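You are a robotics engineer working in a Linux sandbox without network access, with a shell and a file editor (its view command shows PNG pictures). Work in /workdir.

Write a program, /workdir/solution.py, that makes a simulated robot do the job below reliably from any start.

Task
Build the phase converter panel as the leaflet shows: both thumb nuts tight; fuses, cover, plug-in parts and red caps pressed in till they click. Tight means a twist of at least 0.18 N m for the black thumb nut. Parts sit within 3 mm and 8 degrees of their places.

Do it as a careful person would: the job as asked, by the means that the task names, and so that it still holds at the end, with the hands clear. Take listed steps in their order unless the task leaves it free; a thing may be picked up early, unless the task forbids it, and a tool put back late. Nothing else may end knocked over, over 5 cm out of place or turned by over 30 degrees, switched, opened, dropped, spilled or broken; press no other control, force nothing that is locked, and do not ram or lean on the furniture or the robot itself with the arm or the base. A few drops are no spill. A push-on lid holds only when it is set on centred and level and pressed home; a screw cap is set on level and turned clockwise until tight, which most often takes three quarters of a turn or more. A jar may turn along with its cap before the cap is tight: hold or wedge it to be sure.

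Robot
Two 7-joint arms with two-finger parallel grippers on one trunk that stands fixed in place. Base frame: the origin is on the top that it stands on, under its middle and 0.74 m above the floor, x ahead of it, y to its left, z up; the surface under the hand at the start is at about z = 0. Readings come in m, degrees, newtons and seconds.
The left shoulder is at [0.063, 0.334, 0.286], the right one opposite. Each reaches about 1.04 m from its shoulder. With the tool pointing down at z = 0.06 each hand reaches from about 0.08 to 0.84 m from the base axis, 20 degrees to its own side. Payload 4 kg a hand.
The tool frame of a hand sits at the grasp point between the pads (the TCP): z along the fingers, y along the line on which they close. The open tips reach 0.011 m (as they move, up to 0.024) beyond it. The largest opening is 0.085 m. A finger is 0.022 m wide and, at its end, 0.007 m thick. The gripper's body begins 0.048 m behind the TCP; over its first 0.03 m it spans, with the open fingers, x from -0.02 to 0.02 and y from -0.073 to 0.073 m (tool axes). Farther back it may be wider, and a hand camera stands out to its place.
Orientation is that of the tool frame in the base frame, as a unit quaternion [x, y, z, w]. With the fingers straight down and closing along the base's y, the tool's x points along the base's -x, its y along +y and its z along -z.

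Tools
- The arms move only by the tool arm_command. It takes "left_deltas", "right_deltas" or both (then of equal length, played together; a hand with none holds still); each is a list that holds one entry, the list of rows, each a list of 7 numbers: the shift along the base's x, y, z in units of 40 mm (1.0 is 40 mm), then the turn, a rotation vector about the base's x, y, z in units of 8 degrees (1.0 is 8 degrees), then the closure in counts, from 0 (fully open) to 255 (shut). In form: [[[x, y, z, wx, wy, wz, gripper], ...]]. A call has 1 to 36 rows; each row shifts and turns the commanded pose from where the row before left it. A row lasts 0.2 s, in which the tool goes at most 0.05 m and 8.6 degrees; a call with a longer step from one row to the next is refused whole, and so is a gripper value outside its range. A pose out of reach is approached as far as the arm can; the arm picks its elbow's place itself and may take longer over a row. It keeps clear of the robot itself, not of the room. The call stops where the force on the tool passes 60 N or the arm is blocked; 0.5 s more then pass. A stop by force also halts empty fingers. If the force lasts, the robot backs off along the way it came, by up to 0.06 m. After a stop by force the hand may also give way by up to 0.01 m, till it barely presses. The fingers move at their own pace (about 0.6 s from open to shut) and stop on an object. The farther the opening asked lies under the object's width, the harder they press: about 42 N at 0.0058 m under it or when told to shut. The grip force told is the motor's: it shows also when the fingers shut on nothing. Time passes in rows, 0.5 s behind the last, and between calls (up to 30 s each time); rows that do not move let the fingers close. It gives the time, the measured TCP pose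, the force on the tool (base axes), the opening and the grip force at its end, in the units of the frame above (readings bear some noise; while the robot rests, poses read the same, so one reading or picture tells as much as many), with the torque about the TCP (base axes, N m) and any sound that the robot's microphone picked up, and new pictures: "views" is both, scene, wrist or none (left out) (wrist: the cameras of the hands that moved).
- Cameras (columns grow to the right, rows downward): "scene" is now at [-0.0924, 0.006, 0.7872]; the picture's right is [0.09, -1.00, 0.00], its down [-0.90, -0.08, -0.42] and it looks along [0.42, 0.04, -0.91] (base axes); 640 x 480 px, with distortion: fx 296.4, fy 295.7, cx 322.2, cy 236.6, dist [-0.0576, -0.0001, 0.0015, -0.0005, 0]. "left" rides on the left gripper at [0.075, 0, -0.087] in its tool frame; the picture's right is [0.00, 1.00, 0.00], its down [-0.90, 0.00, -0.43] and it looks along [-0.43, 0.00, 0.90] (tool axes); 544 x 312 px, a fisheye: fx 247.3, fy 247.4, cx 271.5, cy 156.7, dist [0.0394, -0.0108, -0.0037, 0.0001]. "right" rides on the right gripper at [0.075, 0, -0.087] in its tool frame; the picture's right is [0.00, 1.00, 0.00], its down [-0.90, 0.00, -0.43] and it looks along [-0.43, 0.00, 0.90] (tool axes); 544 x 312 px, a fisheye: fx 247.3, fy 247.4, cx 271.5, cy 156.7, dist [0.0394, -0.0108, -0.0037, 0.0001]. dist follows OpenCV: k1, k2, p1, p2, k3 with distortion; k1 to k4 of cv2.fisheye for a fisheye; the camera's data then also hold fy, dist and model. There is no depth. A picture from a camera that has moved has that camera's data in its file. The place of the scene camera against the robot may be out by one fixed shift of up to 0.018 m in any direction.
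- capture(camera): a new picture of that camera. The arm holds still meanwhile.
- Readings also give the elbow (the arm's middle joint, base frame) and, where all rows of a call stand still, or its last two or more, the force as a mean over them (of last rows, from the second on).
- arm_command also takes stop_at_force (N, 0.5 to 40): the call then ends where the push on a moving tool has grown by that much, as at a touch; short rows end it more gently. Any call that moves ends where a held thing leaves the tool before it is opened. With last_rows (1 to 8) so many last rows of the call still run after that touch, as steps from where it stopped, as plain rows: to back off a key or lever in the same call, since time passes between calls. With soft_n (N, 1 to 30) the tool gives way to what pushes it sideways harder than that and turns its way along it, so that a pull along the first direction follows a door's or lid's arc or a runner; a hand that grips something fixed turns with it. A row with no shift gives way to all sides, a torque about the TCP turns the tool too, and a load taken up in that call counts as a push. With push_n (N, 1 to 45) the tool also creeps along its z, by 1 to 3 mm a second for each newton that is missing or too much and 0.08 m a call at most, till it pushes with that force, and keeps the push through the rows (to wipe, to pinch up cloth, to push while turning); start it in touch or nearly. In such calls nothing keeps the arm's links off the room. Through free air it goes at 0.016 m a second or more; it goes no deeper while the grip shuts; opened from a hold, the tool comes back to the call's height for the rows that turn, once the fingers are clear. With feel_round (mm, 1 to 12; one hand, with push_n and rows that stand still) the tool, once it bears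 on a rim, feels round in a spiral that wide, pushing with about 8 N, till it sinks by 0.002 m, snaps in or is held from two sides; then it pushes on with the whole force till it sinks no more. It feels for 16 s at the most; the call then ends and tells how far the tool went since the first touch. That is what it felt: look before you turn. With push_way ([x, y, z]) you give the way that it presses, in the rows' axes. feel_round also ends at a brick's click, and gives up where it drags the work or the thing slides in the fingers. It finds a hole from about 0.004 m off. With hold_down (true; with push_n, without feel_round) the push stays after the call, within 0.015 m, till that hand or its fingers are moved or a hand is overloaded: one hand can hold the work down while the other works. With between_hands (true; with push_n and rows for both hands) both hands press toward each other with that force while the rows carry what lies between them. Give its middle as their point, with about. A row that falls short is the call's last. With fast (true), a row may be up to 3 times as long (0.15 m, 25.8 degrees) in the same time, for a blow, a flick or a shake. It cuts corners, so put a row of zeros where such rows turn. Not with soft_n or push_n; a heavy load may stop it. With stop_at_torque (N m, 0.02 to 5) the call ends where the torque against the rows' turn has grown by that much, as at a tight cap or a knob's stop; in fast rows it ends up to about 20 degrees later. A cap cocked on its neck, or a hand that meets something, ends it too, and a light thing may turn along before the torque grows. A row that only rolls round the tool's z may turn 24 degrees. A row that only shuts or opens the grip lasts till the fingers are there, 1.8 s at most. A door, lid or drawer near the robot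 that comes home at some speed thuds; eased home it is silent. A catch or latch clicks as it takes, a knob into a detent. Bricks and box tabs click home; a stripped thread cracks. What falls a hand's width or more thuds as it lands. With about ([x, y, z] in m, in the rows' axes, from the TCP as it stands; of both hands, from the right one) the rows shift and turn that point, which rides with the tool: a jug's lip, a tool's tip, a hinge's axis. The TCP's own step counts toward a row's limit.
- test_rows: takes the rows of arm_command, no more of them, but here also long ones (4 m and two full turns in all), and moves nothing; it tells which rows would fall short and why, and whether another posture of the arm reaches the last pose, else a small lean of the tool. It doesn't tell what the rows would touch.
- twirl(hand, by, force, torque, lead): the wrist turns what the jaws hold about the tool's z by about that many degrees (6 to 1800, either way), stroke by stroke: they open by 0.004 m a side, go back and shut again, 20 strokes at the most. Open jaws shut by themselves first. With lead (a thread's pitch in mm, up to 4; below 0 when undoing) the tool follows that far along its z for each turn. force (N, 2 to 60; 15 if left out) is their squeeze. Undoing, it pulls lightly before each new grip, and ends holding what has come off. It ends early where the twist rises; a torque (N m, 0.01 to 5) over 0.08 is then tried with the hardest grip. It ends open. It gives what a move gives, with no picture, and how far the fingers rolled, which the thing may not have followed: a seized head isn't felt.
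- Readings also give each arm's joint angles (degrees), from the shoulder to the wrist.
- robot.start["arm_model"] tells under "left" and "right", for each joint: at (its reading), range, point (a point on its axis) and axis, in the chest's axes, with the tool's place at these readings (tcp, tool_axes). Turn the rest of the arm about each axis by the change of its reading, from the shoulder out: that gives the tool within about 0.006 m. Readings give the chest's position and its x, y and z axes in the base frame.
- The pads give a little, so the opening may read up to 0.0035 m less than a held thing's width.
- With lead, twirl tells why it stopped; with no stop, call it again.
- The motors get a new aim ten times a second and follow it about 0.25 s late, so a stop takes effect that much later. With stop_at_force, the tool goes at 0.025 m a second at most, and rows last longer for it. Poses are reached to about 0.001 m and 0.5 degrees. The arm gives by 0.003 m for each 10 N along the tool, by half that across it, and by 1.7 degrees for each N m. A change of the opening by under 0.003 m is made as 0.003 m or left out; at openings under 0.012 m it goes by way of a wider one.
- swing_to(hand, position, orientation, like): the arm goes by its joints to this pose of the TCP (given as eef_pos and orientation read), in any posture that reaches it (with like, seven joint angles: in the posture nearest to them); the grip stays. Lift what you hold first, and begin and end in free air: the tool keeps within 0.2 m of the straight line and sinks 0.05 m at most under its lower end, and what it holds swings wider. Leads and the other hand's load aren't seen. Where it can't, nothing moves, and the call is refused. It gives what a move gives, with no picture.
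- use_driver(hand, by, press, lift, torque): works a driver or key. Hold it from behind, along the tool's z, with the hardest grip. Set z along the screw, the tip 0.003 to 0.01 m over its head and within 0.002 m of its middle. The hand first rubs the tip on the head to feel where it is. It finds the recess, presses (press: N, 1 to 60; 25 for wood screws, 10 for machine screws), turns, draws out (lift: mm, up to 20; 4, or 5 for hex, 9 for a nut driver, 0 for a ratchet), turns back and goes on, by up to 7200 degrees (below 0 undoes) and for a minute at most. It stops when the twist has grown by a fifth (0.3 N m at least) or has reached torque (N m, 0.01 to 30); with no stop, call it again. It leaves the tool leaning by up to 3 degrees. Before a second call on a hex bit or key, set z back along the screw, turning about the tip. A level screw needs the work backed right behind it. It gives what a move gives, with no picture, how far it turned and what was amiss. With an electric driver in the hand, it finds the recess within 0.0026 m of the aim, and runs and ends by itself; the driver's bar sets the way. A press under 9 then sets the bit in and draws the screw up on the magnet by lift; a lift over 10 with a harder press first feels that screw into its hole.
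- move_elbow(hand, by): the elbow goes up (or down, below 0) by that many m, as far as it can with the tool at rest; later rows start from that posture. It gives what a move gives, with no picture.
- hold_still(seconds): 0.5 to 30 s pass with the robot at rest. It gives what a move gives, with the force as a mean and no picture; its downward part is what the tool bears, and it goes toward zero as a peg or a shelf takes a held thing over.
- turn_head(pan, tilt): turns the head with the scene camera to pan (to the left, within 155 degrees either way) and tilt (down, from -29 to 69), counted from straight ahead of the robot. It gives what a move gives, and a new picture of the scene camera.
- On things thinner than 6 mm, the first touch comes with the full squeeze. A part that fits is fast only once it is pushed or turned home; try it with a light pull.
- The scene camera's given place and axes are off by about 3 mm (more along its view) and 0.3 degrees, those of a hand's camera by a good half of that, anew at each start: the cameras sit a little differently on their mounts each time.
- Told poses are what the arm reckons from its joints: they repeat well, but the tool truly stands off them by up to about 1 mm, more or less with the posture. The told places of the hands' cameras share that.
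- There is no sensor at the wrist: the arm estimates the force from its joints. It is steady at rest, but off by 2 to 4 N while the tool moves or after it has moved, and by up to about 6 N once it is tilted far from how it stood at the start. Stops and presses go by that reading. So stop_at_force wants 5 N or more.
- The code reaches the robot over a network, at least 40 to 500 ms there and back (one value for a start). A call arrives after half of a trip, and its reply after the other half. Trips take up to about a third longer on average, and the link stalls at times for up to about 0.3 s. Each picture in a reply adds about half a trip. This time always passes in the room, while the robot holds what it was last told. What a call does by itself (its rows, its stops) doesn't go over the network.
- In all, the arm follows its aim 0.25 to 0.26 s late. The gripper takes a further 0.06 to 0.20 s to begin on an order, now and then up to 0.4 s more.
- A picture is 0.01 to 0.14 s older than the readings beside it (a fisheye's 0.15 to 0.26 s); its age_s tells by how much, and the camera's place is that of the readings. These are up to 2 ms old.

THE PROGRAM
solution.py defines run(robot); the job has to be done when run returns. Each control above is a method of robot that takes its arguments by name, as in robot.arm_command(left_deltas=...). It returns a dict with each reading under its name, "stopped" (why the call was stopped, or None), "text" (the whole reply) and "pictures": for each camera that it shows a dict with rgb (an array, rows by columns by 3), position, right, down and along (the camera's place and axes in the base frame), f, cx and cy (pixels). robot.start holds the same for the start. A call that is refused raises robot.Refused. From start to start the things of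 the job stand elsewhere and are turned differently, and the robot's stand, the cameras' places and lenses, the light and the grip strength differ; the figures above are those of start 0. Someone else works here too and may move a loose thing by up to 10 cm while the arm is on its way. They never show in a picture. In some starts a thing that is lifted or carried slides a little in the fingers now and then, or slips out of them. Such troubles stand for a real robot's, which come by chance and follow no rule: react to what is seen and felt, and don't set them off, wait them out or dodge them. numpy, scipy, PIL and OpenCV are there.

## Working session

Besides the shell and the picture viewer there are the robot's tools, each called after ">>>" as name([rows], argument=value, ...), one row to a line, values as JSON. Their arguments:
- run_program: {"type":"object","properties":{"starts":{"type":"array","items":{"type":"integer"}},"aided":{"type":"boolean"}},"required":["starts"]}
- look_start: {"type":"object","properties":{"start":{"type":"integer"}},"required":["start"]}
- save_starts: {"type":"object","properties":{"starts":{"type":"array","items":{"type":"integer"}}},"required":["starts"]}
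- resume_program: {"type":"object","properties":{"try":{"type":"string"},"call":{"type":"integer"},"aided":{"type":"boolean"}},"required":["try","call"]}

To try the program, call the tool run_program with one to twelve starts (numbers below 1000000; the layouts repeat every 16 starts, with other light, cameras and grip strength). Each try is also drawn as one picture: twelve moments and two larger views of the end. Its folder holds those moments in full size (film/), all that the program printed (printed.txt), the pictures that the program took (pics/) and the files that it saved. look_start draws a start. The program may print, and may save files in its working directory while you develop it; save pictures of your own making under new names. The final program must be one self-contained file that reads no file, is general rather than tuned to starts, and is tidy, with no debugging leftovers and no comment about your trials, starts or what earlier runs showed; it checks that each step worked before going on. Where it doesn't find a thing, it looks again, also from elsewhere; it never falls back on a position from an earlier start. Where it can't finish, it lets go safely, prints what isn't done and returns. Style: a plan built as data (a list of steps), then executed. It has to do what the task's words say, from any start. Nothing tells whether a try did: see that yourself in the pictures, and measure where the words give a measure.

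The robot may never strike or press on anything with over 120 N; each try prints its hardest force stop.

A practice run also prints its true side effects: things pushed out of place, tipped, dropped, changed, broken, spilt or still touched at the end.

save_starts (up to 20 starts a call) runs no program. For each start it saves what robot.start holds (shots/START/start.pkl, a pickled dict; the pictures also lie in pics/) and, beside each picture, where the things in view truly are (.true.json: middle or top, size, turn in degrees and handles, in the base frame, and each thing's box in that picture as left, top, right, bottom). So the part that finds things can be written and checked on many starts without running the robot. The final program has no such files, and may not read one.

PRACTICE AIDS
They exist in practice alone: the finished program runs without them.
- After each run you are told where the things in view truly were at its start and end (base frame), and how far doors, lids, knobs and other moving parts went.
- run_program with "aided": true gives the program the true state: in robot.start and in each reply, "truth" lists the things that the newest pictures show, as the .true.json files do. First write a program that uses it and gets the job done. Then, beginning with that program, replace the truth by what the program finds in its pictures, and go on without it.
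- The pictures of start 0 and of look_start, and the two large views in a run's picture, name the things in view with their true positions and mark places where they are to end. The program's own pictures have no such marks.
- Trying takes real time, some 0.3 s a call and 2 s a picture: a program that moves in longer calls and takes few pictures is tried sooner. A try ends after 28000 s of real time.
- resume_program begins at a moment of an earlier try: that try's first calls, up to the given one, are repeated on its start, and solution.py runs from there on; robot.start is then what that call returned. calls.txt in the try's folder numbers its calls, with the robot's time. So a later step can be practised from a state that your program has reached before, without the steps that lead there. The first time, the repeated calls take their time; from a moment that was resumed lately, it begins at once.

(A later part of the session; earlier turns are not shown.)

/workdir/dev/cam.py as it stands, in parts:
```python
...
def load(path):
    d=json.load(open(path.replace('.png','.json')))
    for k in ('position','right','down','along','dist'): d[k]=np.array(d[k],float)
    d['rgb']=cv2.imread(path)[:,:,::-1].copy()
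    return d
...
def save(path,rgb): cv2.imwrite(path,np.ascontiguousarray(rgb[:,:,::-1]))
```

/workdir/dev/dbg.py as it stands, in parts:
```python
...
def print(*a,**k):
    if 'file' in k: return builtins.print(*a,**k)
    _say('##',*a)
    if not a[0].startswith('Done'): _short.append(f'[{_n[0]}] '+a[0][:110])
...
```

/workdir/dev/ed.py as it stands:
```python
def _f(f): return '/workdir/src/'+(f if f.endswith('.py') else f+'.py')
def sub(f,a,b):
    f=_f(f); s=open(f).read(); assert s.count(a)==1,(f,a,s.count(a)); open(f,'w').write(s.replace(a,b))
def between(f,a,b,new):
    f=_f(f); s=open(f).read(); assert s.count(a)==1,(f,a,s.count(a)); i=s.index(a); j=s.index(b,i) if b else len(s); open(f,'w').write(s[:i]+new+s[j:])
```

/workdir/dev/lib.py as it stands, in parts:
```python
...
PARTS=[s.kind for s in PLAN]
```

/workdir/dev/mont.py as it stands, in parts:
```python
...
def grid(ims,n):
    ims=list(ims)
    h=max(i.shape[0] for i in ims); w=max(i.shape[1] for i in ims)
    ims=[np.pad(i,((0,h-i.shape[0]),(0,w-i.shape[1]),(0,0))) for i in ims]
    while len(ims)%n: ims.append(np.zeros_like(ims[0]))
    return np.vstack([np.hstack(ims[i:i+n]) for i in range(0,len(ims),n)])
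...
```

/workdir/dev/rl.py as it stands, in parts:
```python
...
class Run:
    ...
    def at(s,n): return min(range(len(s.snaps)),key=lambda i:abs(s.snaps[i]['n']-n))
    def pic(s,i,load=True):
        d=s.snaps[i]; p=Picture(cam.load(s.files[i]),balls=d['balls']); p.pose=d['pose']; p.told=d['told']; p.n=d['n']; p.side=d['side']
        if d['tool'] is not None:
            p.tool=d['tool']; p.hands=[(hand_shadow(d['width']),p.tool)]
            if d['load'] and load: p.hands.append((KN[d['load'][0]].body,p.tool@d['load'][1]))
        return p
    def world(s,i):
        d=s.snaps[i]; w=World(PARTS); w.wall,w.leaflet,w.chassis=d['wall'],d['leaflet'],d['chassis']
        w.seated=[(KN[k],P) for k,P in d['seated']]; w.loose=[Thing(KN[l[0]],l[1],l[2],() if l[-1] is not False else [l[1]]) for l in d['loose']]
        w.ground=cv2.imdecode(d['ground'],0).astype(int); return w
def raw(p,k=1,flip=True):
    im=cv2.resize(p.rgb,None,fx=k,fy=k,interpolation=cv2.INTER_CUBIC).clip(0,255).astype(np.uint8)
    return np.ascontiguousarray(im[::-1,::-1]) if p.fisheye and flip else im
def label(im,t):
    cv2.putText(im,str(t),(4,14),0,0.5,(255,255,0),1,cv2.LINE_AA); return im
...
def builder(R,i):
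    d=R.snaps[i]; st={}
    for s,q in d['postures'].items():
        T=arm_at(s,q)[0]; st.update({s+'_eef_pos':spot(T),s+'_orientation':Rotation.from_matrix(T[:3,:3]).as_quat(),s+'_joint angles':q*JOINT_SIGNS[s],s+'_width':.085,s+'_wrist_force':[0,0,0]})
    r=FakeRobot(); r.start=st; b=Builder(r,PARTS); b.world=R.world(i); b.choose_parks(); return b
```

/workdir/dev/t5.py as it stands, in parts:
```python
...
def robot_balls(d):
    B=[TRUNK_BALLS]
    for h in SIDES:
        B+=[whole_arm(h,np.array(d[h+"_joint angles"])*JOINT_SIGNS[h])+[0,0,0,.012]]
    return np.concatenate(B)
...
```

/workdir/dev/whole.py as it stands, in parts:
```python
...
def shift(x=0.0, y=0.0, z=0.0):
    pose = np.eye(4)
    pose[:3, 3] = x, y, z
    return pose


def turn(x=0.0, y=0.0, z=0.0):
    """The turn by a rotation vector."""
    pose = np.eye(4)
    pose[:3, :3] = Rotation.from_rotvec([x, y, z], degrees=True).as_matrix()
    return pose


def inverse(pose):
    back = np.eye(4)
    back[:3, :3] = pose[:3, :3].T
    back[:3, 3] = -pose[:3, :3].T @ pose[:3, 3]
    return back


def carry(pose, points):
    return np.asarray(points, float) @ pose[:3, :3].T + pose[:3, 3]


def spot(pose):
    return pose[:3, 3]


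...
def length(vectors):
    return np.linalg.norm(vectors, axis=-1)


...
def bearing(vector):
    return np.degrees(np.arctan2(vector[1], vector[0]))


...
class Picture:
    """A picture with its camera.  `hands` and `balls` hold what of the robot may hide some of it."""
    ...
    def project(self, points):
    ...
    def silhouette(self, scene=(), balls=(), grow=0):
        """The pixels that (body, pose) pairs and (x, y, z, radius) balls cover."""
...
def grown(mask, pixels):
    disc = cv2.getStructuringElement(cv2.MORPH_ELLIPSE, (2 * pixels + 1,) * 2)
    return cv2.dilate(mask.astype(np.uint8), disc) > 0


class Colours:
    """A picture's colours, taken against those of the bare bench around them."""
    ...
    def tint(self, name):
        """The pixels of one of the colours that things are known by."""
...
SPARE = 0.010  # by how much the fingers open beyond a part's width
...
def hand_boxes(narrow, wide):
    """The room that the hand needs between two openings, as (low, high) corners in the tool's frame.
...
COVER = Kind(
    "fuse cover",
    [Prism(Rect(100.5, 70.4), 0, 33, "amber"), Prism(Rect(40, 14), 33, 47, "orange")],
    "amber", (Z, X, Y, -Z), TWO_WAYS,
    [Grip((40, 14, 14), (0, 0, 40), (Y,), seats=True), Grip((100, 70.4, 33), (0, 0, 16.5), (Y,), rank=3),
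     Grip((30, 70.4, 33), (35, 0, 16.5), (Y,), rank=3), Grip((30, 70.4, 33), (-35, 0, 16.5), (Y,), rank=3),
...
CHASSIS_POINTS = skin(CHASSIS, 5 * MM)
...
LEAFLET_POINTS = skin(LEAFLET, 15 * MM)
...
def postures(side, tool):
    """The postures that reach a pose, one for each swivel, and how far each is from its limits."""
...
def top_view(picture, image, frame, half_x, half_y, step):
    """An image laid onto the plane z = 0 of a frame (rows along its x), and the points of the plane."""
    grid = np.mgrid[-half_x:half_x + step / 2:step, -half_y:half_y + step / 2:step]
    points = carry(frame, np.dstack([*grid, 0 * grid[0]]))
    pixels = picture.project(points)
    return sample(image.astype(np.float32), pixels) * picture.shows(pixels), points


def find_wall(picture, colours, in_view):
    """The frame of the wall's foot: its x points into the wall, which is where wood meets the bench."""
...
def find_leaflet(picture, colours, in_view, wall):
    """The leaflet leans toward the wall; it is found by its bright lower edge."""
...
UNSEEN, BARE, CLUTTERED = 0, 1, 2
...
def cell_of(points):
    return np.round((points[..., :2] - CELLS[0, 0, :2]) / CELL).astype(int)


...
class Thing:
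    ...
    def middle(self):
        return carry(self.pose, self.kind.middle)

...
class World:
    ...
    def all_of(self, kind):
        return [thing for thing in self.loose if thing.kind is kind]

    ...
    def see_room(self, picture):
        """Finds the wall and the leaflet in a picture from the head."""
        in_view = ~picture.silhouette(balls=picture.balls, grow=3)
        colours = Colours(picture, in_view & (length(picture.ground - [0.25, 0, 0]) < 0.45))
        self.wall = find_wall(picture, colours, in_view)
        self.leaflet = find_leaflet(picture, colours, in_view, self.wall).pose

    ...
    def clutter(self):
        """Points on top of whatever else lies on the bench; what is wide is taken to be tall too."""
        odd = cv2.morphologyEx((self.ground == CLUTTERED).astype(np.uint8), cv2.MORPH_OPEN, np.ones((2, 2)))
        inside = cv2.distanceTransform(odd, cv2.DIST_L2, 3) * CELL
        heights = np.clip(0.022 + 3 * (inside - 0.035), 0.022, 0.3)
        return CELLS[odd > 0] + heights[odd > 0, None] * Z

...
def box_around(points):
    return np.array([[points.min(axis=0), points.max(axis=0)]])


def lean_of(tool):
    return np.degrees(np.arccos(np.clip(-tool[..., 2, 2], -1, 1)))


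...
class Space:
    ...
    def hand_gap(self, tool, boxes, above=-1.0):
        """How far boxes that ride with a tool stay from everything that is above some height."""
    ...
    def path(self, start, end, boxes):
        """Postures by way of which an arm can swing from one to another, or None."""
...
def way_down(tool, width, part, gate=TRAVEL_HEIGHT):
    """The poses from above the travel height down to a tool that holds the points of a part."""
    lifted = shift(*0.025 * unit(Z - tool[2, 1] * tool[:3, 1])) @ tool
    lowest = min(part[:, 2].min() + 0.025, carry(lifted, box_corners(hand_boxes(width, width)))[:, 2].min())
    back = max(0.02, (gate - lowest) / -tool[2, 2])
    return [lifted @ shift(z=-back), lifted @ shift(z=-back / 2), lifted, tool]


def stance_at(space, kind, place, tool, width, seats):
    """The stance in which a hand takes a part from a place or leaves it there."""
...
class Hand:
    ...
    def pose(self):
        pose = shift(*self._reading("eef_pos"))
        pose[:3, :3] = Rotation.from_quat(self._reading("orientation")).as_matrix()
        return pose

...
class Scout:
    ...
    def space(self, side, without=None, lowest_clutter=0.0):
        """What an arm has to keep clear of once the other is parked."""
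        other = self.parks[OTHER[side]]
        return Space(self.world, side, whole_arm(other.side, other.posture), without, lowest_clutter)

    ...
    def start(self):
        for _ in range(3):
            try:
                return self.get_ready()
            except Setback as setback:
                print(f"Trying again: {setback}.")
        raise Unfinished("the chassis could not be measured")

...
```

```bash
cd /workdir && cut -c1-220 runs/023_start59/log.txt | sed -n '20,140p'
```

```text
[24|100]   see ?fuse cove [104,-515,24] up[0, 0, 1] z0
[24|100] == press in the first fuse 74s
[24|100]  plan fuse ('right', 0, '0.6', 'seat') 0.3s
[24|100]  travel right [404,-310,126] lean 0 q [3,20,0,121,-0,39,51] cost 0.6
[26|109]   measure True fuse [402,-309,7] up[1, 0, 0] z132 moved [0,0,0] best 0.91/40 of 5 doubts 0 [('cartridge fu', '[1,0,-0]', 0)]
[26|109]  plan fuse ('right', 0, '0.6', 'seat') 0.3s
[30|117]   down False d[-0.2,0.3,-0.4] r[0.2,-0.1,-0.1] F 1.0
[32|120]   took 13.7 14.0
[32|120]  travel right [211,-74,156] lean 0 q [59,12,0,126,0,42,-120] cost 0.2
[32|120]    path ['[59,8,-0,123,0,49,-120]', '[59,12,0,126,0,42,-120]'] 0.2s
[36|132]   in hand 0.21 0.63/29 d[-0.5,0.3,-0.5] r[0,-0,0.3]
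[36|132]   chassis 0.78/1037 d[0.2,0.2,0] r[-0,0,0]
[39|138]    ! arm_command stopped in row 3 (right hand): TOUCH None 
[39|138]   down True d[-0.6,0.1,10.7] r[0.1,-0.1,-0] F -0.1
[49|150]   push False 6.7:-0 6.7:5 6.5:13 5.6:16 3.8:19 1.8:20 1.4:26 1.3:33 1.3:41 1.3:46 -4.2:40
[54|156]    ! arm_command stopped in row 2 (right hand): TOUCH None 
[62|165]   push False 4.4:-0 4.2:4 3.9:12 3.7:17 3.7:23 3.6:31 3.6:36 3.6:44 3.5:49
[63|166] ## Trying again: the fuse is not fast in its place.
[63|166]  plan fuse ('right', 0, '2.7', 'seat') 0.3s
[63|166]  travel right [211,-74,126] lean 0 q [59,16,0,129,0,36,-120] cost 2.7
[66|170]   measure True fuse [213,-73,50] up[1, 0, 0] z-0 moved [1.8,0.2,-0.1] best 0.76/60 of 1 doubts 0 [('cartridge fu', '[-3,0,3]', 9)]
[66|170]  plan fuse ('right', 0, '4.0', 'seat') 0.3s
[70|176]   down False d[0.3,0.2,0.2] r[0.2,0.2,-0.2] F 1.1
[73|181]   took 13.7 14.0
[73|181]  travel right [211,-74,156] lean 0 q [59,12,0,126,0,42,-120] cost 0.2
[75|183]   in hand 0.12 0.78/28 d[0.9,0.3,-3.5] r[0.1,6.8,0.3]
[75|183]   chassis 0.78/1033 d[0.3,-0.1,0] r[-0,0,0]
[78|189]    ! arm_command stopped in row 3 (right hand): TOUCH None 
[78|189]   down True d[0.9,0,7.4] r[0.1,0.1,-0.1] F -8.3
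[84|196]    ! arm_command None snap 
[84|196]   push True 3.4:-8 3.4:-0 3.4:6 2.4:10 2.2:17 2.1:22 0.7:26
[88|200]   seated True 0.86/49 d[-0.3,0.2,-0.4] r[-0,-0.1,-0.2] chassis 0.77/1162 d[-0.2,0.1,0] r[-0,0,-0]
[88|200] ## Done: press in the first fuse.
[88|200] == press in the second fuse 171s
[88|200]  plan fuse ('right', 15, '2.3', 'fuse [555,270,7] up[1, 0, 0] z-150') 0.5s
[88|200]  travel right [308,-330,128] lean 15 q [14,16,0,130,-17,44,143] cost 2.3
[88|200]    path ['[66,5,1,126,-9,46,-106]', '[14,12,0,128,-15,51,141]', '[14,16,0,130,-17,44,143]'] 0.2s
[94|220]   see +white con [556,-429,22] up[1, 0, 0] z-48
[94|220]   measure True fuse [299,-350,7] up[1, 0, 0] z58 moved [1.7,0.5,0] best 0.92/42 of 7 doubts 0 [('cartridge fu', '[1,-1,0]', 0)]
[94|220]  plan fuse ('right', 15, '0.5', 'fuse [555,270,7] up[1, 0, 0] z-150') 0.4s
[98|229]   down False d[-0.5,-0.4,-0.1] r[-0.1,-0.1,-0.1] F 1.7
[100|231]   took 13.7 14.0
[100|231]  travel right [535,258,128] lean 15 q [54,62,0,38,-6,66,25] cost 0.0
[100|231]    path ['[15,-2,-2,103,-11,89,137]', '[54,57,0,26,-6,80,24]', '[54,62,0,38,-6,66,25]'] 0.3s
[105|245]   in hand 0.18 0.83/21 d[-0.6,0,-0.3] r[0,-0,-0]
[108|252]   down False d[0.4,0.2,5] r[0.2,-0.3,0.2] F 9.0
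[111|256]  plan fuse ('right', 0, '0.0', 'seat') 0.3s
[111|256]  travel right [480,-352,126] lean 0 q [-3,28,0,107,-0,45,7] cost 0.0
[111|256]    path ['[49,11,28,89,-25,53,2]', '[-3,13,-0,84,0,80,7]', '[-3,28,0,107,-0,45,7]'] 0.4s
[116|269]   measure True fuse [480,-351,7] up[1, 0, 0] z-11 moved [0.1,0.2,0] best 0.93/42 of 3 doubts 0 [('cartridge fu', '[1,0,-0]', 0)]
[116|269]  plan fuse ('right', 0, '0.0', 'seat') 0.3s
[120|277]   down False d[-0.2,0.3,-0.4] r[0.1,-0.1,0.2] F 1.9
[122|280]   took 13.7 14.0
[122|280]  travel right [211,-105,156] lean 0 q [56,9,0,130,0,41,-124] cost 0.5
[124|288]   in hand 0.16 0.72/25 d[-0.9,0.3,-0.5] r[0,-0,0.3]
[124|288]   chassis 0.78/1046 d[0.1,-0.2,0] r[-0,0,0]
[124|288]   see +thumb nut [327,282,8] up[0, 0, -1] z-2
[127|294]    ! arm_command stopped in row 3 (right hand): TOUCH None 
[127|294]   down True d[0.5,0.2,8.2] r[0.1,-0.1,-0.1] F -1.1
[130|297]    ! arm_command None snap 
[130|297]   push True 4.2:-1 4.2:5 4.2:13 0.8:8
[134|302]   seated True 0.82/49 d[0.3,0.1,-0.4] r[-0,0,0.2] chassis 0.78/1114 d[-0.1,0.1,0] r[-0,0,-0]
[134|302] ## Done: press in the second fuse.
[134|302] == press in the third fuse 258s
[134|302]  plan fuse ('left', 0, '0.0', 'seat') 0.2s
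[134|302]  travel right [116,-645,380] lean 0 q [-80,1,0,92,0,87,90] cost 0.0
[136|315]  travel left [555,270,126] lean 0 q [-7,36,0,91,0,53,143] cost 0.0
[136|315]    path ['[-7,34,-0,89,0,57,143]', '[-7,36,0,91,0,53,143]'] 0.1s
[140|330]   measure True fuse [556,272,7] up[1, 0, 0] z-150 moved [-0,-0,0] best 0.80/40 of 7 doubts 0 [('cartridge fu', '[0,-1,0]', 0)]
[140|330]  plan fuse ('left', 0, '0.0', 'seat') 0.2s
[144|338]   down False d[-0.1,-0.1,-0.4] r[0.1,-0.2,-0.1] F -0.1
[146|341]   took 13.7 14.0
[146|341]  travel left [211,-138,156] lean 0 q [-72,33,0,90,-0,57,108] cost 0.0
[146|341]    path ['[-5,27,-2,80,1,71,143]', '[-72,33,0,90,-0,57,108]'] 0.2s
[149|348]   in hand 0.14 0.85/25 d[-0.7,0.2,-0.3] r[0,-0,0.2]
[149|348]   chassis 0.79/1024 d[0.1,0.5,0] r[0,0,-0]
[152|354]    ! arm_command stopped in row 3 (left hand): TOUCHi None 
[152|354]   down True d[0.3,-0.3,8.6] r[0.1,-0.1,-0] F 1.0
[156|358]    ! arm_command None snap 
[156|358]   push True 4.6:1 4.6:6 4.6:12 4.4:16 0.3:13
[160|363]   seated True 0.84/49 d[0.1,-0,-0.4] r[-0,-0,-0] chassis 0.79/1076 d[0.1,0.2,0] r[0,0,-0]
[160|363] ## Done: press in the third fuse.
[160|363] == press on the fuse cover 305s
[160|363]  travel left [116,645,380] lean 0 q [80,1,-0,92,0,87,-90] cost 0.0
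[162|375]  travel right [127,-530,153] lean 0 q [-72,2,0,139,0,39,-42] cost 9.6
[165|385]   see ?fuse cove [144,-533,50] up[1, 0, 0] z172
[165|385]   measure False fuse cove [102,-516,24] up[0, 0, 1] z0 moved [0,0,0] best 0.31/178 of 73 doubts 0 []
[165|385]  travel right [172,-533,179] lean 0 q [-61,1,-0,133,0,46,-61] cost 5.2
[167|389]   see -fuse cove [102,-516,24] up[0, 0, 1] z0 | -fuse cove [144,-533,50] up[1, 0, 0] z172 | +fuse cove [131,-518,24] up[0, 0, 1] z-96
[167|389]  plan fuse cove ('right', 30, '2.7', 'fuse cove [555,295,24] up[0, 0, 1] z69') 0.9s
[167|389]  travel right [141,-567,162] lean 30 q [-74,27,0,110,2,73,3] cost 2.7
[169|395]   measure True fuse cove [131,-518,23] up[0, 0, 1] z106 moved [-0.4,0.1,-0.2] best 0.83/182 of 7 doubts 0 []
[169|395]  plan fuse cove ('right', 30, '2.9', 'fuse cove [555,295,23] up[0, 0, 1] z-115') 0.2s
[173|404]   down False d[0.3,0.2,-0.2] r[0.2,-0,-0.1] F 1.1
[175|407]   took 14.1 14.0
[175|407]  travel right [512,270,161] lean 30 q [59,50,0,63,-21,42,-139] cost 0.0
[175|407]    path ['[27,33,-3,71,-22,99,-51]', '[58,20,-17,100,5,40,-141]', '[58,44,2,53,-19,56,-144]', '[59,50,0,63,-21,42,-139]'] 0.8s
[181|425]   in hand 0.08 0.89/206 d[-0.7,0.6,-0.3] r[0,-0,0.1]
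[184|433]   down False d[1,0.8,4.4] r[0.3,-0.2,-0.3] F 5.3
[187|436]  plan fuse cove ('left', 0, '0.0', 'seat') 0.2s
[187|436]  travel right [116,-645,380] lean 0 q [-80,1,0,92,0,87,90] cost 0.0
[187|436]    path ['[36,17,6,66,-5,88,-112]', '[-80,1,0,92,0,87,90]'] 0.5s
[190|452]  travel left [555,295,159] lean 0 q [-4,33,0,89,0,58,146] cost 0.0
[194|468]   measure True fuse cove [556,296,23] up[0, 0, 1] z147 moved [0,0,0] best 0.90/168 of 3 doubts 0 []
[194|468]  plan fuse cove ('left', 0, '0.0', 'seat') 0.2s
[198|476]   down False d[-0.2,-0.2,-0.2] r[0.1,-0.1,-0.1] F 3.0
[200|479]    ! arm_command stopped in row 4 (left hand): the held thing left the tool; the commanded pose is now the measured one None 
[200|479] ## Trying again: the fuse cover slipped out of the fingers.
[201|480]  search [556,296,161]
[201|480]  travel left [556,315,190] lean 22 q [11,34,0,86,-24,66,112] cost 7.4
[204|485]   see +fuse cove [588,235,24] up[0, 0, 1] z141
[204|485]  plan fuse cove None 4.4s
[204|485]  travel left [577,254,154] lean 22 q [3,32,0,99,-29,43,83] cost 7.6
[206|493]   measure True fuse cove [587,235,23] up[0, 0, 1] z140 moved [-0.7,0.1,-0.1] best 0.70/161 of 7 doubts 0 []
[206|493]  plan fuse cove None 4.2s
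[206|493] ## Trying again: no hand can get at the fuse cover.
[206|493]  plan fuse cove None 4.5s
[206|493]  travel left [576,254,154] lean 22 q [3,31,0,99,-29,43,84] cost 7.4
[208|504]   measure True fuse cove [587,235,23] up[0, 0, 1] z143 moved [0.1,0,0] best 0.70/161 of 1 doubts 0 []
[208|504]  plan fuse cove None 4.6s
[208|504] ## Trying again: no hand can get at the fuse cover.
```

```bash
cd /workdir/dev && python - <<'EOF'
from rl import *
R=Run(23,59)
ims=[label(raw(R.pic(R.at(n)),1.2),n) for n in (194,204,206)]
ims.append(cv2.resize(raw(R.pic(1),1),ims[0].shape[1::-1]))
save('/tmp/a.png',grid(ims,2))
w=R.world(R.at(206)); print(np.round(w.wall,3),np.round(w.leaflet,3))
print([(t.kind.name,np.round(t.middle*1000).tolist()) for t in w.loose])
EOF
```

```text
[[1.    0.    0.    0.692]
 [0.    1.    0.    0.   ]
 [0.    0.    1.    0.   ]
 [0.    0.    0.    1.   ]] [[-0.016  0.423 -0.906  0.503]
 [-1.    -0.007  0.015 -0.051]
 [-0.     0.906  0.423 -0.   ]
 [ 0.     0.     0.     1.   ]]
[('clamp strap', [191.0, 254.0, 16.0]), ('green terminal block', [305.0, -265.0, 10.0]), ('blue relay', [297.0, -452.0, 17.0]), ('red cap', [300.0, 145.0, 8.0]), ('red cap', [424.0, 418.0, 8.0]), ('red cap', [405.0, 313.0, 8.0]), ('start capacitor', [324.0, 293.0, 43.0]), ('run capacitor', [389.0, 221.0, 43.0]), ('run capacitor', [425.0, 43.0, 43.0]), ('thumb nut', [386.0, -86.0, 8.0]), ('thumb nut', [370.0, -247.0, 8.0]), ('white contactor', [555.0, -430.0, 22.0]), ('thumb nut', [327.0, 282.0, 8.0]), ('fuse cover', [588.0, 235.0, 24.0])]
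```

View /tmp/a.png

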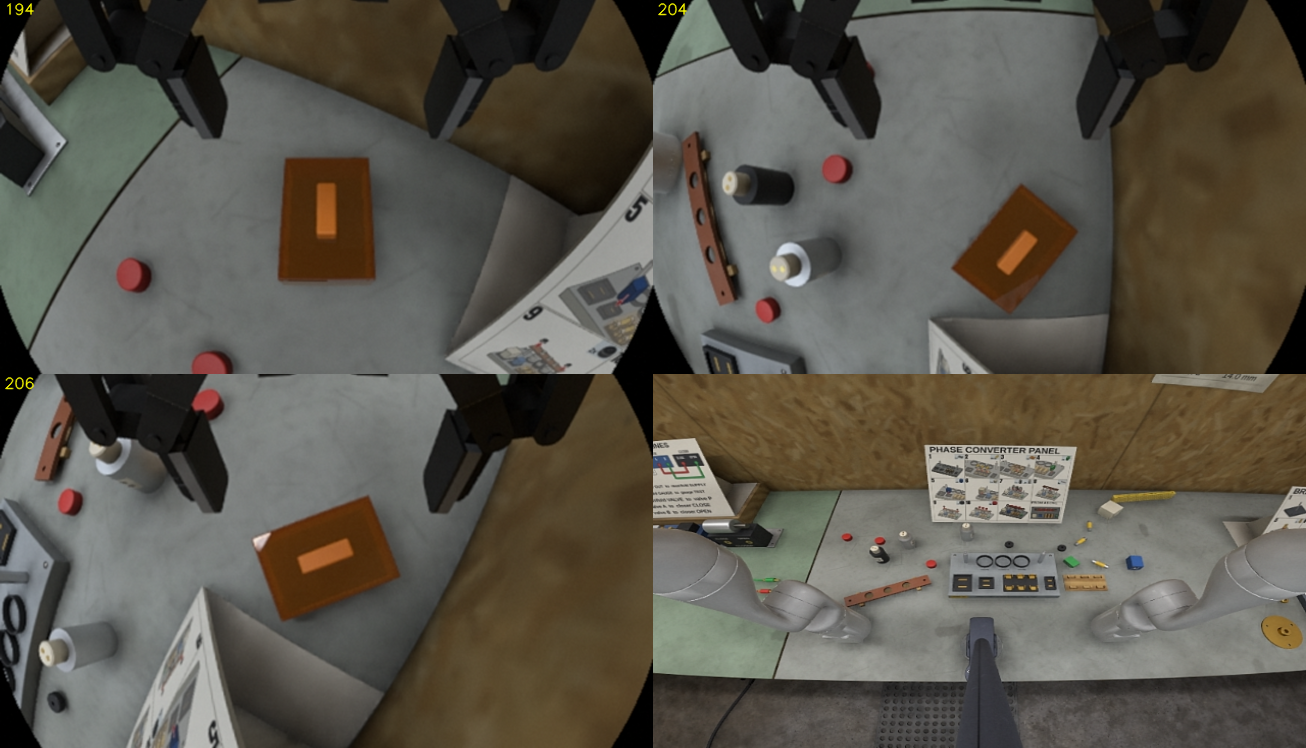

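```bash
cd /workdir/dev && python - <<'EOF'
from rl import *
R=Run(23,59); i=R.at(208); b=builder(R,i); w=b.world
t=w.all_of(COVER)[0]
c=w.clutter(); near=c[length(c[:,:2]-t.middle[:2])<0.15]
print(len(near)); 
im=np.zeros((260,360,3),np.uint8); im[w.ground==BARE]=(90,90,90); im[w.ground==CLUTTERED]=(255,0,255)
for p in c: im[tuple(cell_of(p))]=(255,min(255,int(p[2]*1500)),0)
for q in cell_of(carry(w.leaflet,LEAFLET_POINTS)): im[tuple(q)]=(255,255,255)
for x in w.loose:
    for q in cell_of(carry(x.pose,x.kind.points)): im[tuple(q)]=(0,200,255)
for q in cell_of(carry(w.chassis,CHASSIS_POINTS)): im[tuple(q)]=(0,0,255)
save('/tmp/a.png',cv2.resize(im[::-1,::-1],None,fx=3,fy=3,interpolation=cv2.INTER_NEAREST))
sp=b.space('left',t,0.03)
for h in COVER.holds:
  for s in COVER.turns:
    tool=t.pose@s@h.pose
    if lean_of(tool)>49 or h.width>0.02: continue
    boxes=hand_boxes(h.width,h.width+SPARE); way=way_down(tool,h.width,carry(t.pose,COVER.points))
    lee=min(postures('left',x)[1].max() for x in (way[0],way[-1]))
    print(round(lean_of(tool)),np.round(tool[:3,2],1),np.round(tool[:3,0],1),round(lee),[round(sp.hand_gap(x,boxes)*1000) for x in way],round(sp.hand_gap(way[0],box_around(carry(inverse(tool),carry(t.pose,COVER.points))))*1000),stance_at(sp,COVER,t.pose,tool,h.width,False) is not None)
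EOF
```

```text
120
48 [-0.5 -0.6 -0.7] [ 0.4  0.5 -0.7] -14 [-141, -115, -88, -88] -33 False
48 [ 0.5  0.6 -0.7] [-0.4 -0.5 -0.7] 52 [6, -18, -17, -21] -29 False
42 [-0.4 -0.5 -0.7] [ 0.5  0.6 -0.7] 0 [-125, -104, -82, -82] -23 False
42 [ 0.4  0.5 -0.7] [-0.5 -0.6 -0.7] 52 [0, -22, -16, -21] -26 False
30 [-0.3 -0.4 -0.9] [ 0.6  0.7 -0.5] 22 [-94, -80, -66, -66] -6 False
30 [ 0.3  0.4 -0.9] [-0.6 -0.7 -0.5] 54 [-12, -28, -12, -21] -22 False
15 [-0.2 -0.2 -1. ] [ 0.6  0.7 -0.3] 40 [-52, -45, -39, -39] 12 False
15 [ 0.2  0.2 -1. ] [-0.6 -0.7 -0.3] 50 [-20, -13, -10, -12] -14 False
0 [ 0. -0. -1.] [ 0.6  0.8 -0. ] 53 [-6, -6, -6, -7] 6 False
0 [ 0. -0. -1.] [-0.6 -0.8  0. ] 53 [5, 8, -2, -12] 6 False
15 [ 0.2  0.2 -1. ] [0.6 0.7 0.3] 51 [-20, -13, -12, -16] -14 False
15 [-0.2 -0.2 -1. ] [-0.6 -0.7  0.3] 40 [-30, -24, -17, -17] 12 False
30 [ 0.3  0.4 -0.9] [0.6 0.7 0.5] 46 [-12, -28, -12, -21] -22 False
30 [-0.3 -0.4 -0.9] [-0.6 -0.7  0.5] 22 [-74, -61, -47, -47] -6 False
42 [ 0.4  0.5 -0.7] [0.5 0.6 0.7] 37 [0, -22, -16, -21] -26 False
42 [-0.4 -0.5 -0.7] [-0.5 -0.6  0.7] 0 [-109, -87, -66, -66] -23 False
48 [ 0.5  0.6 -0.7] [0.4 0.5 0.7] 34 [6, -18, -17, -21] -29 False
48 [-0.5 -0.6 -0.7] [-0.4 -0.5  0.7] -14 [-126, -100, -73, -73] -33 False
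48 [-0.5 -0.6 -0.7] [-0.4 -0.5  0.7] -14 [-126, -100, -73, -73] -33 False
48 [ 0.5  0.6 -0.7] [0.4 0.5 0.7] 34 [6, -18, -17, -21] -29 False
42 [-0.4 -0.5 -0.7] [-0.5 -0.6  0.7] 0 [-109, -87, -66, -66] -23 False
42 [ 0.4  0.5 -0.7] [0.5 0.6 0.7] 37 [0, -22, -16, -21] -26 False
30 [-0.3 -0.4 -0.9] [-0.6 -0.7  0.5] 22 [-74, -61, -47, -47] -6 False
30 [ 0.3  0.4 -0.9] [0.6 0.7 0.5] 46 [-12, -28, -12, -21] -22 False
15 [-0.2 -0.2 -1. ] [-0.6 -0.7  0.3] 40 [-30, -24, -17, -17] 12 False
15 [ 0.2  0.2 -1. ] [0.6 0.7 0.3] 51 [-20, -13, -12, -16] -14 False
0 [ 0. -0. -1.] [-0.6 -0.8  0. ] 53 [5, 8, -2, -12] 6 False
0 [ 0. -0. -1.] [ 0.6  0.8 -0. ] 53 [-6, -6, -6, -7] 6 False
15 [ 0.2  0.2 -1. ] [-0.6 -0.7 -0.3] 50 [-20, -13, -10, -12] -14 False
15 [-0.2 -0.2 -1. ] [ 0.6  0.7 -0.3] 40 [-52, -45, -39, -39] 12 False
30 [ 0.3  0.4 -0.9] [-0.6 -0.7 -0.5] 54 [-12, -28, -12, -21] -22 False
30 [-0.3 -0.4 -0.9] [ 0.6  0.7 -0.5] 22 [-94, -80, -66, -66] -6 False
42 [ 0.4  0.5 -0.7] [-0.5 -0.6 -0.7] 52 [0, -22, -16, -21] -26 False
42 [-0.4 -0.5 -0.7] [ 0.5  0.6 -0.7] 0 [-125, -104, -82, -82] -23 False
48 [ 0.5  0.6 -0.7] [-0.4 -0.5 -0.7] 52 [6, -18, -17, -21] -29 False
48 [-0.5 -0.6 -0.7] [ 0.4  0.5 -0.7] -14 [-141, -115, -88, -88] -33 False
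```

View /tmp/a.png

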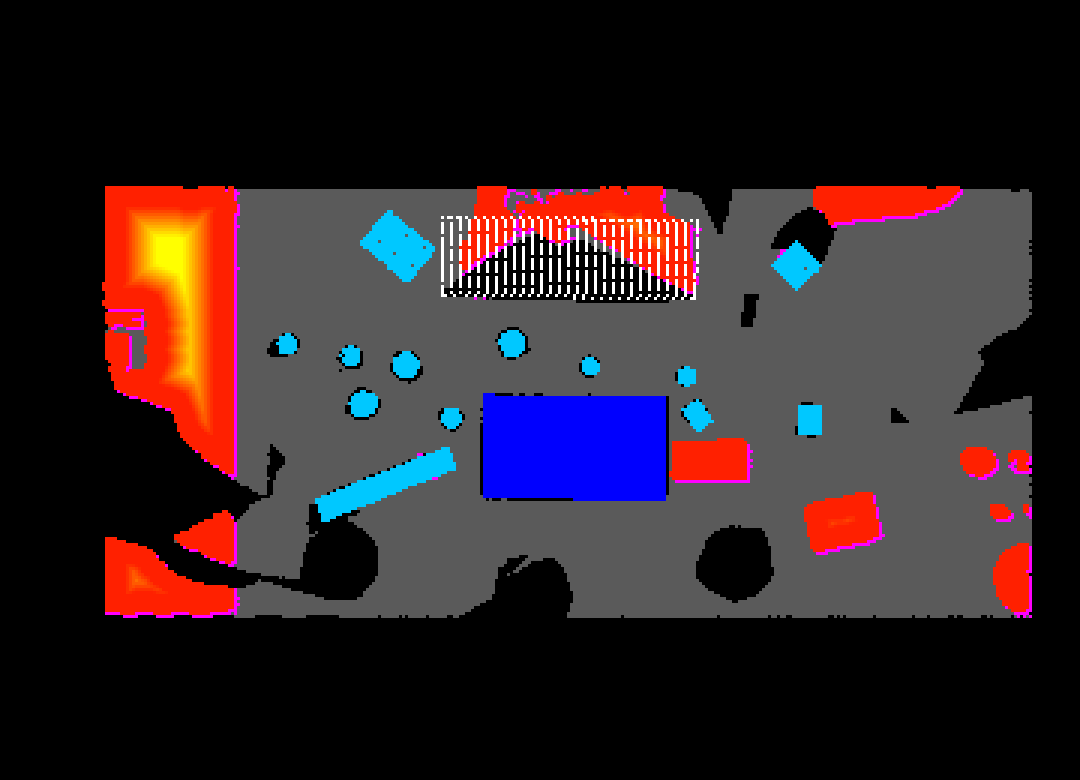

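```bash
cd /workdir && for f in runs/01[6-9]*/log.txt runs/02[013]*/log.txt; do grep -n "slipped out" $f | while IFS=: read n rest; do echo "== $f"; sed -n "$((n-3)),$((n+5))p" $f | grep -v "path\|plan\|travel .* lean .*cost [5-9]" | sed 's/; the commanded.*//' | cut -c1-130; done; done 2>/dev/null | grep -v "##" | head -150
```

```text
== runs/017_start2/log.txt
[475|1556]  travel right [390,20,127] lean 0 q [47,34,-0,95,-0,51,107] cost 0.0
[476|1562]    ! swing_to stopped (right hand): the held thing left the tool
[476|1562]  search [363,26,154]
[479|1567]  search [265,85,0]
[482|1581]  search [320,165,0]
== runs/017_start8/log.txt
[279|696]   took 54.7 55.0
[279|696]  travel right [545,-280,130] lean 0 q [6,35,0,93,0,52,96] cost 0.0
[280|703]    ! swing_to stopped (right hand): the held thing left the tool
[280|703]  search [516,-291,133]
[283|708]   see +white con [518,-286,22] up[1, 0, 0] z38
[285|714]   measure True white con [518,-286,21] up[1, 0, 0] z-142 moved [-0.1,-0.8,-0.4] best 0.94/79 of 15 doubts 3 [('white con
== runs/020_start22/log.txt
[199|526]   down False d[0.7,-0.5,0] r[-0,-0.1,-0.2] F 2.5
[201|529]    ! arm_command stopped in row 5 (left hand): the held thing left the tool
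[202|531]  search [423,-180,127]
[205|536]   see +blue rela [380,-142,17] up[1, 0, 0] z131
[207|541]   see ~thumb nut [353,-108,8] up[0, 0, 1] z149
== runs/020_start26/log.txt
[306|708]   down False d[-0.4,0.2,-0.5] r[0.2,-0.2,-0.3] F 0.2
[308|710]    ! arm_command stopped in row 4 (left hand): the held thing left the tool
[309|712]  search [418,-72,130]
[312|716]   see +white con [412,-91,22] up[1, 0, 0] z90
[314|721]   measure True white con [412,-92,22] up[1, 0, 0] z90 moved [0.6,-0.7,-0.1] best 0.95/106 of 15 doubts 0 [('white contac
== runs/020_start26/log.txt
[418|944]   down False d[-0.3,-0.5,0.3] r[0.1,-0,-0.1] F -0.3
[420|946]    ! arm_command stopped in row 4 (left hand): the held thing left the tool
[421|948]  search [387,378,170]
[424|951]   see +run capac [387,374,43] up[0, 0, 1] z116
[424|951]  search [335,225,0]
== runs/021_start32/log.txt
[387|828]   down False d[-0.2,0.4,-0.3] r[-0.1,-0.2,0.1] F 2.6
[389|831]    ! arm_command stopped in row 4 (left hand): the held thing left the tool
[390|832]  search [407,-90,124]
[395|840]   see +white con [443,-28,22] up[1, 0, 0] z-117
== runs/021_start39/log.txt
[160|387]  travel left [277,-92,189] lean 0 q [-63,29,0,91,-0,60,-153] cost 0.0
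[162|391]    ! swing_to stopped (left hand): the held thing left the tool
[162|391]  search [594,211,225]
[165|396]   see +fuse cove [616,216,24] up[0, 0, 1] z144
[165|396]  travel left [616,216,159] lean 0 q [-12,42,0,72,-0,66,158] cost 0.3
== runs/023_start51/log.txt
[126|316]  travel right [440,-460,161] lean 30 q [-2,44,-21,80,4,87,158] cost 0.9
[128|320]    ! swing_to stopped (right hand): the held thing left the tool
[128|320]  search [427,-464,165]
[131|325]   see +fuse cove [447,-475,24] up[0, 0, 1] z132
[131|325]  travel right [447,-475,159] lean 0 q [-21,24,0,106,-0,50,3] cost 0.0
== runs/023_start51/log.txt
[137|342]   down False d[-0.2,-0.3,-0.7] r[-0.2,0,0.2] F -1.6
[139|344]    ! arm_command stopped in row 4 (right hand): the held thing left the tool
[140|346]  search [446,-476,160]
[143|350]   see +fuse cove [451,-482,24] up[0, 0, 1] z150
[143|350]  travel right [451,-482,159] lean 0 q [-21,25,0,105,-0,51,5] cost 0.0
== runs/023_start51/log.txt
[407|880]   down False d[0.1,-0.1,-0.1] r[-0.1,0,-0.1] F 1.5
[409|883]    ! arm_command stopped in row 4 (left hand): the held thing left the tool
[410|884]  search [489,289,170]
[413|889]  search [410,155,0]
[415|892]   see +run capac [448,233,20] up[1, 0, 0] z-125
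== runs/023_start58/log.txt
[369|854]   down False d[0.1,-0.1,-0.5] r[-0.1,0.1,-0.2] F 3.1
[371|857]    ! arm_command stopped in row 4 (right hand): the held thing left the tool
[372|858]  search [437,38,170]
[375|862]   see ?run capac [436,36,43] up[0, 0, 1] z0
== runs/023_start58/log.txt
[448|1018]   down False d[-0.3,-1,0.3] r[-0,0.1,0.2] F -1.0
[450|1021]    ! arm_command stopped in row 4 (left hand): the held thing left the tool
[451|1022]  search [185,497,125]
[454|1032]   see ?clamp str [169,376,16] up[0, 0, 1] z0
[456|1041]   measure True clamp str [177,377,17] up[0, 0, 1] z-54 moved [0,-0,0] best 0.75/358 of 5 doubts 0 [('brown clamp ', '[0
== runs/023_start59/log.txt
[198|476]   down False d[-0.2,-0.2,-0.2] r[0.1,-0.1,-0.1] F 3.0
[200|479]    ! arm_command stopped in row 4 (left hand): the held thing left the tool
[201|480]  search [556,296,161]
[204|485]   see +fuse cove [588,235,24] up[0, 0, 1] z141
```

```bash
cd /workdir/dev && cat t5.py | head -30; ls ../runs
```

```text
from lib import *
import time
def robot_balls(d):
    B=[TRUNK_BALLS]
    for h in SIDES:
        B+=[whole_arm(h,np.array(d[h+"_joint angles"])*JOINT_SIGNS[h])+[0,0,0,.012]]
    return np.concatenate(B)
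if __name__=='__main__':
  ims=[]
  for s in range(16):
    d=pickle.load(open(f'/workdir/shots/{s}/start.pkl','rb')); p=Picture(d['pictures']['scene']); t=time.time()
    iv=~p.silhouette(balls=robot_balls(d),grow=3)
    c=Colours(p,iv&(length(p.ground-[.25,0,0])<.45)); W=find_wall(p,c,iv); f1=find_leaflet(p,c,iv,W); Lf=f1.pose; t1=time.time()
    f0=f1
    G=chassis_guesses(p,c,iv,[(CHASSIS,np.eye(4))]); t2=time.time(); F=[fit_pose([p],CHASSIS,g,(8,8,10,0,0,3),reaches=(3,2,2)) for g in G]; f=max(F,key=lambda f:f.score); C=true_chassis(s)
    print(s,'wall',round(bearing(W[:3,0]),1),round(length(spot(W)),3),'leaflet',np.round(spot(inverse(W)@Lf),3),round(f0.score,2),round(bearing(Lf[:3,0]),1),'chassis',[round(g.score,2) for g in F],np.round((spot(f.pose)-spot(C))/MM),round(turn_between(C,f.pose)[2],1),round(t1-t,2),round(t2-t1,2),round(time.time()-t2,2))
    m=p.silhouette([(LEAFLET,Lf),(CHASSIS,f.pose)])|((p.ground-spot(W))@W[:3,0]>0)*0>0; im=p.rgb.astype(np.uint8); im[m^grown(m,1)]=(255,0,255); m=((p.ground-spot(W))@W[:3,0]>0); im[m^grown(m,1)]=(0,255,255);im[iv^grown(iv,1)]=(0,0,255); ims.append(im[:330,60:580])
  save('/workdir/pics/a.png',grid([ims[i] for i in (0,1,5,7,12,14)],3))
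002_start3
003_start3
004_start3
005_start3
006_start3
007_start13
008_start0
009_start8
010_start8
011_start8
012_start8
013_start11
014_start11
015_start1
016_start3
017_start19
017_start2
017_start8
018_start8
019_start2
020_start17
020_start22
020_start26
020_start28
021_start32
021_start33
021_start36
021_start37
021_start39
021_start44
022_start35
022_start40
022_start43
022_start47
023_start50
023_start51
023_start56
023_start57
023_start58
023_start59
023_start61
023_start62
023_start63
```

>>> save_starts(starts=[30,46,78,94,110,126])

```text
shots/30: start.pkl, pics/000_scene.true.json, pics/000_right.true.json, pics/000_left.true.json
shots/46: start.pkl, pics/000_scene.true.json, pics/000_right.true.json, pics/000_left.true.json
shots/78: start.pkl, pics/000_scene.true.json, pics/000_right.true.json, pics/000_left.true.json
shots/94: start.pkl, pics/000_scene.true.json, pics/000_right.true.json, pics/000_left.true.json
shots/110: start.pkl, pics/000_scene.true.json, pics/000_right.true.json, pics/000_left.true.json
shots/126: start.pkl, pics/000_scene.true.json, pics/000_right.true.json, pics/000_left.true.json
```

```bash
cd /workdir/dev && cat > rooms.py <<'EOF'
from rl import *
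from t5 import robot_balls
def head_pictures():
    out=[]
    for f in sorted(glob.glob('/workdir/shots/*/start.pkl')):
        s=int(f.split('/')[-2]); d=pickle.load(open(f,'rb')); out.append((s%16,f'shot{s}',Picture(d['pictures']['scene'],balls=robot_balls(d))))
    for dd in sorted(glob.glob('/workdir/runs/02*')):
        n,s=os.path.basename(dd).split('_start')
        try: R=Run(n,s)
        except Exception as e: continue
        for i in [i for i,x in enumerate(R.snaps) if x['side']=='scene'][:2]:
            p=R.pic(i); p.pose=p.told; out.append((int(s)%16,f'{n}.{s}.{i}',p))
    return sorted(out,key=lambda e:e[0])
if __name__=='__main__':
    last=None
    for L,name,p in head_pictures():
        w=World(PARTS); w.see_room(p)
        if L!=last: print('\n',L,end=': '); last=L
        print(f'({bearing(w.wall[:3,0]):.1f} {length(spot(w.wall))*1000:.0f} |',*np.round(spot(inverse(w.wall)@w.leaflet)[:2]*1000).astype(int),end=') ')
EOF
python - < rooms.py
```

```text
 0: (-0.5 764 | -207 101) (-0.5 740 | -202 102) (0.0 740 | -200 98) 
 1: (-0.5 708 | -190 156) (-0.5 708 | -191 152) (0.0 700 | -181 147) (0.0 700 | -189 150) (0.5 700 | -187 145) 
 2: (0.0 740 | -188 77) (0.0 740 | -186 84) (0.0 748 | -194 85) 
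 3: (1.0 744 | -182 3) (0.0 748 | -180 13) (-0.5 756 | -188 17) (0.0 740 | -183 13) (1.0 736 | -178 3) 
 4: (0.0 764 | -193 -99) (0.5 748 | -194 -109) (-0.5 756 | -200 -100) 
 5: (1.0 696 | -143 -56) (1.5 744 | -191 -56) (0.0 756 | -202 -41) 
 6: (0.0 740 | -195 96) (-0.5 764 | -198 96) (-0.5 768 | -202 95) 
 7: (-1.0 708 | -172 -105) (-0.5 756 | -213 -100) (1.0 752 | -211 -114) 
 8: (0.0 756 | -183 41) (0.5 764 | -186 36) (1.0 752 | -173 30) (-1.0 756 | -183 53) (-1.0 756 | -183 53) 
 9: (0.0 756 | -197 6) (1.0 744 | -189 0) (1.0 744 | -189 0) 
 10: (-0.5 708 | -207 58) (-0.5 712 | -205 47) (-0.5 712 | -205 47) (0.5 692 | -204 46) (1.0 688 | -200 42) 
 11: (-0.5 704 | -191 -46) (0.0 708 | -197 -55) (0.0 700 | -189 -55) (-0.5 700 | -190 -42) (-0.5 700 | -190 -42) 
 12: (0.0 748 | -206 -117) (0.0 756 | -207 -112) (0.0 748 | -199 -112) (-0.5 760 | -205 -102) (-0.5 756 | -201 -103) 
 13: (0.5 744 | -202 228) (-1.0 744 | -209 236) (-0.5 740 | -203 232) 
 14: (-45.5 556 | -197 514) (-55.0 500 | -225 666) (-45.0 556 | -194 504) (-45.0 540 | -194 504) (-45.0 552 | -196 507) (-45.5 556 | -199 512) (-45.0 544 | -193 498) (-56.5 480 | -227 678) 
 15: (-0.5 748 | -193 76) (0.0 756 | -188 61) (0.5 764 | -195 56) (-0.5 756 | -196 70) (-0.5 756 | -195 70) 
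```

```bash
cd /workdir/dev && python - <<'EOF'
from ed import *
between('g_find','def find_wall(','def find_leaflet(','''def find_wall(picture, colours, in_view):
    """The frame of the wall's foot: its x points into the wall, which is where wood meets the bench."""
    wood = cv2.medianBlur(colours.tint("wood").astype(np.uint8), 9) * in_view
    bench = cv2.medianBlur(colours.tint("bench").astype(np.uint8), 5) * in_view
    votes, points = top_view(picture, wood - 0.15 * bench, shift(0.4), 0.7, 0.9, 0.008)
    border = top_view(picture, grown(wood, 2) & grown(bench, 2), shift(0.4), 0.7, 0.9, 0.008)[0]
    places, best = np.arange(0.3, 1.3, 0.004), (-np.inf, 0, 0)
    for heading in np.arange(-80, 80, 0.5):
        ahead = points @ turn(z=heading)[:3, 0]
        sums, along = (np.histogram(ahead, np.append(places - 0.002, 5), weights=image)[0] for image in (votes, border))
        merit = np.cumsum(sums[::-1])[::-1] + 20 * gaussian_filter(along * (places < 1.2), 1.5)
        best = max(best, (merit.max(), heading, places[merit.argmax()]))
    return turn(z=best[1]) @ shift(best[2])


''')
EOF
time python - < rooms.py
```

```text
 0: (0.0 768 | -210 97) (0.0 748 | -209 98) (0.0 748 | -208 98) 
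 1: (0.0 708 | -188 152) (0.0 708 | -189 147) (0.0 708 | -189 147) (0.5 704 | -191 145) (0.5 704 | -191 145) 
 2: (0.5 748 | -195 72) (0.5 748 | -193 79) (0.0 752 | -198 85) 
 3: (0.0 756 | -194 13) (0.0 760 | -192 13) (0.0 760 | -192 12) (0.5 748 | -191 9) (0.5 748 | -190 8) 
 4: (0.0 772 | -201 -99) (0.0 756 | -201 -105) (0.0 756 | -201 -104) 
 5: (4.0 708 | -159 -85) (0.0 764 | -210 -41) (0.0 764 | -210 -41) 
 6: (0.0 744 | -199 96) (-0.5 768 | -202 96) (-0.5 768 | -202 95) 
 7: (0.0 756 | -222 -115) (0.0 764 | -221 -105) (0.0 764 | -221 -105) 
 8: (0.5 764 | -191 36) (0.0 764 | -187 41) (0.0 768 | -190 40) (-0.5 760 | -187 48) (-0.5 760 | -187 48) 
 9: (0.0 760 | -201 6) (0.5 756 | -201 5) (0.5 756 | -201 5) 
 10: (0.0 708 | -206 54) (0.0 716 | -209 43) (-0.5 716 | -209 47) (0.5 696 | -208 46) (0.5 696 | -209 46) 
 11: (0.0 712 | -199 -50) (0.0 708 | -197 -55) (0.0 708 | -197 -55) (0.0 704 | -195 -47) (0.0 704 | -195 -47) 
 12: (0.0 748 | -206 -117) (0.0 756 | -207 -112) (0.0 756 | -207 -112) (0.0 764 | -210 -107) (0.0 764 | -210 -107) 
 13: (0.5 748 | -206 228) (-0.5 744 | -207 231) (0.0 744 | -205 227) 
 14: (-45.0 560 | -196 510) (-45.0 556 | -203 508) (-45.0 560 | -198 504) (-45.5 540 | -199 507) (-45.5 552 | -200 510) (-45.0 560 | -198 509) (-45.0 548 | -197 498) (-45.0 548 | -198 514) 
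 15: (-0.5 752 | -197 76) (0.5 764 | -195 56) (0.5 768 | -199 56) (-0.5 760 | -200 70) (-0.5 760 | -199 70) 
real	0m50.502s
user	0m47.817s
sys	0m1.431s
```

```bash
cd /workdir/dev && python - <<'EOF'
from rooms import *
ims=[]
for L,name,p in head_pictures():
    if name in('shot5','023.62.0'):
        w=World(PARTS); w.see_room(p)
        in_view = ~p.silhouette(balls=p.balls, grow=3)
        c = Colours(p, in_view & (length(p.ground - [0.25, 0, 0]) < 0.45))
        im=raw(p,1); im2=im.copy()
        wood = cv2.medianBlur(c.tint("wood").astype(np.uint8), 9) * in_view
        bench = cv2.medianBlur(c.tint("bench").astype(np.uint8), 5) * in_view
        im2[wood>0]=(255,128,0); im2[bench>0]=(0,90,200); im2[grown(wood,2)&grown(bench,2)]=255
        for x in np.arange(-1,1,0.02):
            u,v=p.project(carry(w.wall,[0,x,0])); cv2.circle(im,(int(u),int(v)),1,(255,0,0),-1)
        for q in p.project(carry(w.leaflet,LEAFLET_POINTS)): cv2.circle(im,(int(q[0]),int(q[1])),0,(0,255,0),-1)
        ims+=[im,im2]
save('/tmp/a.png',grid(ims,2))
EOF
```

```text
(no output)
```

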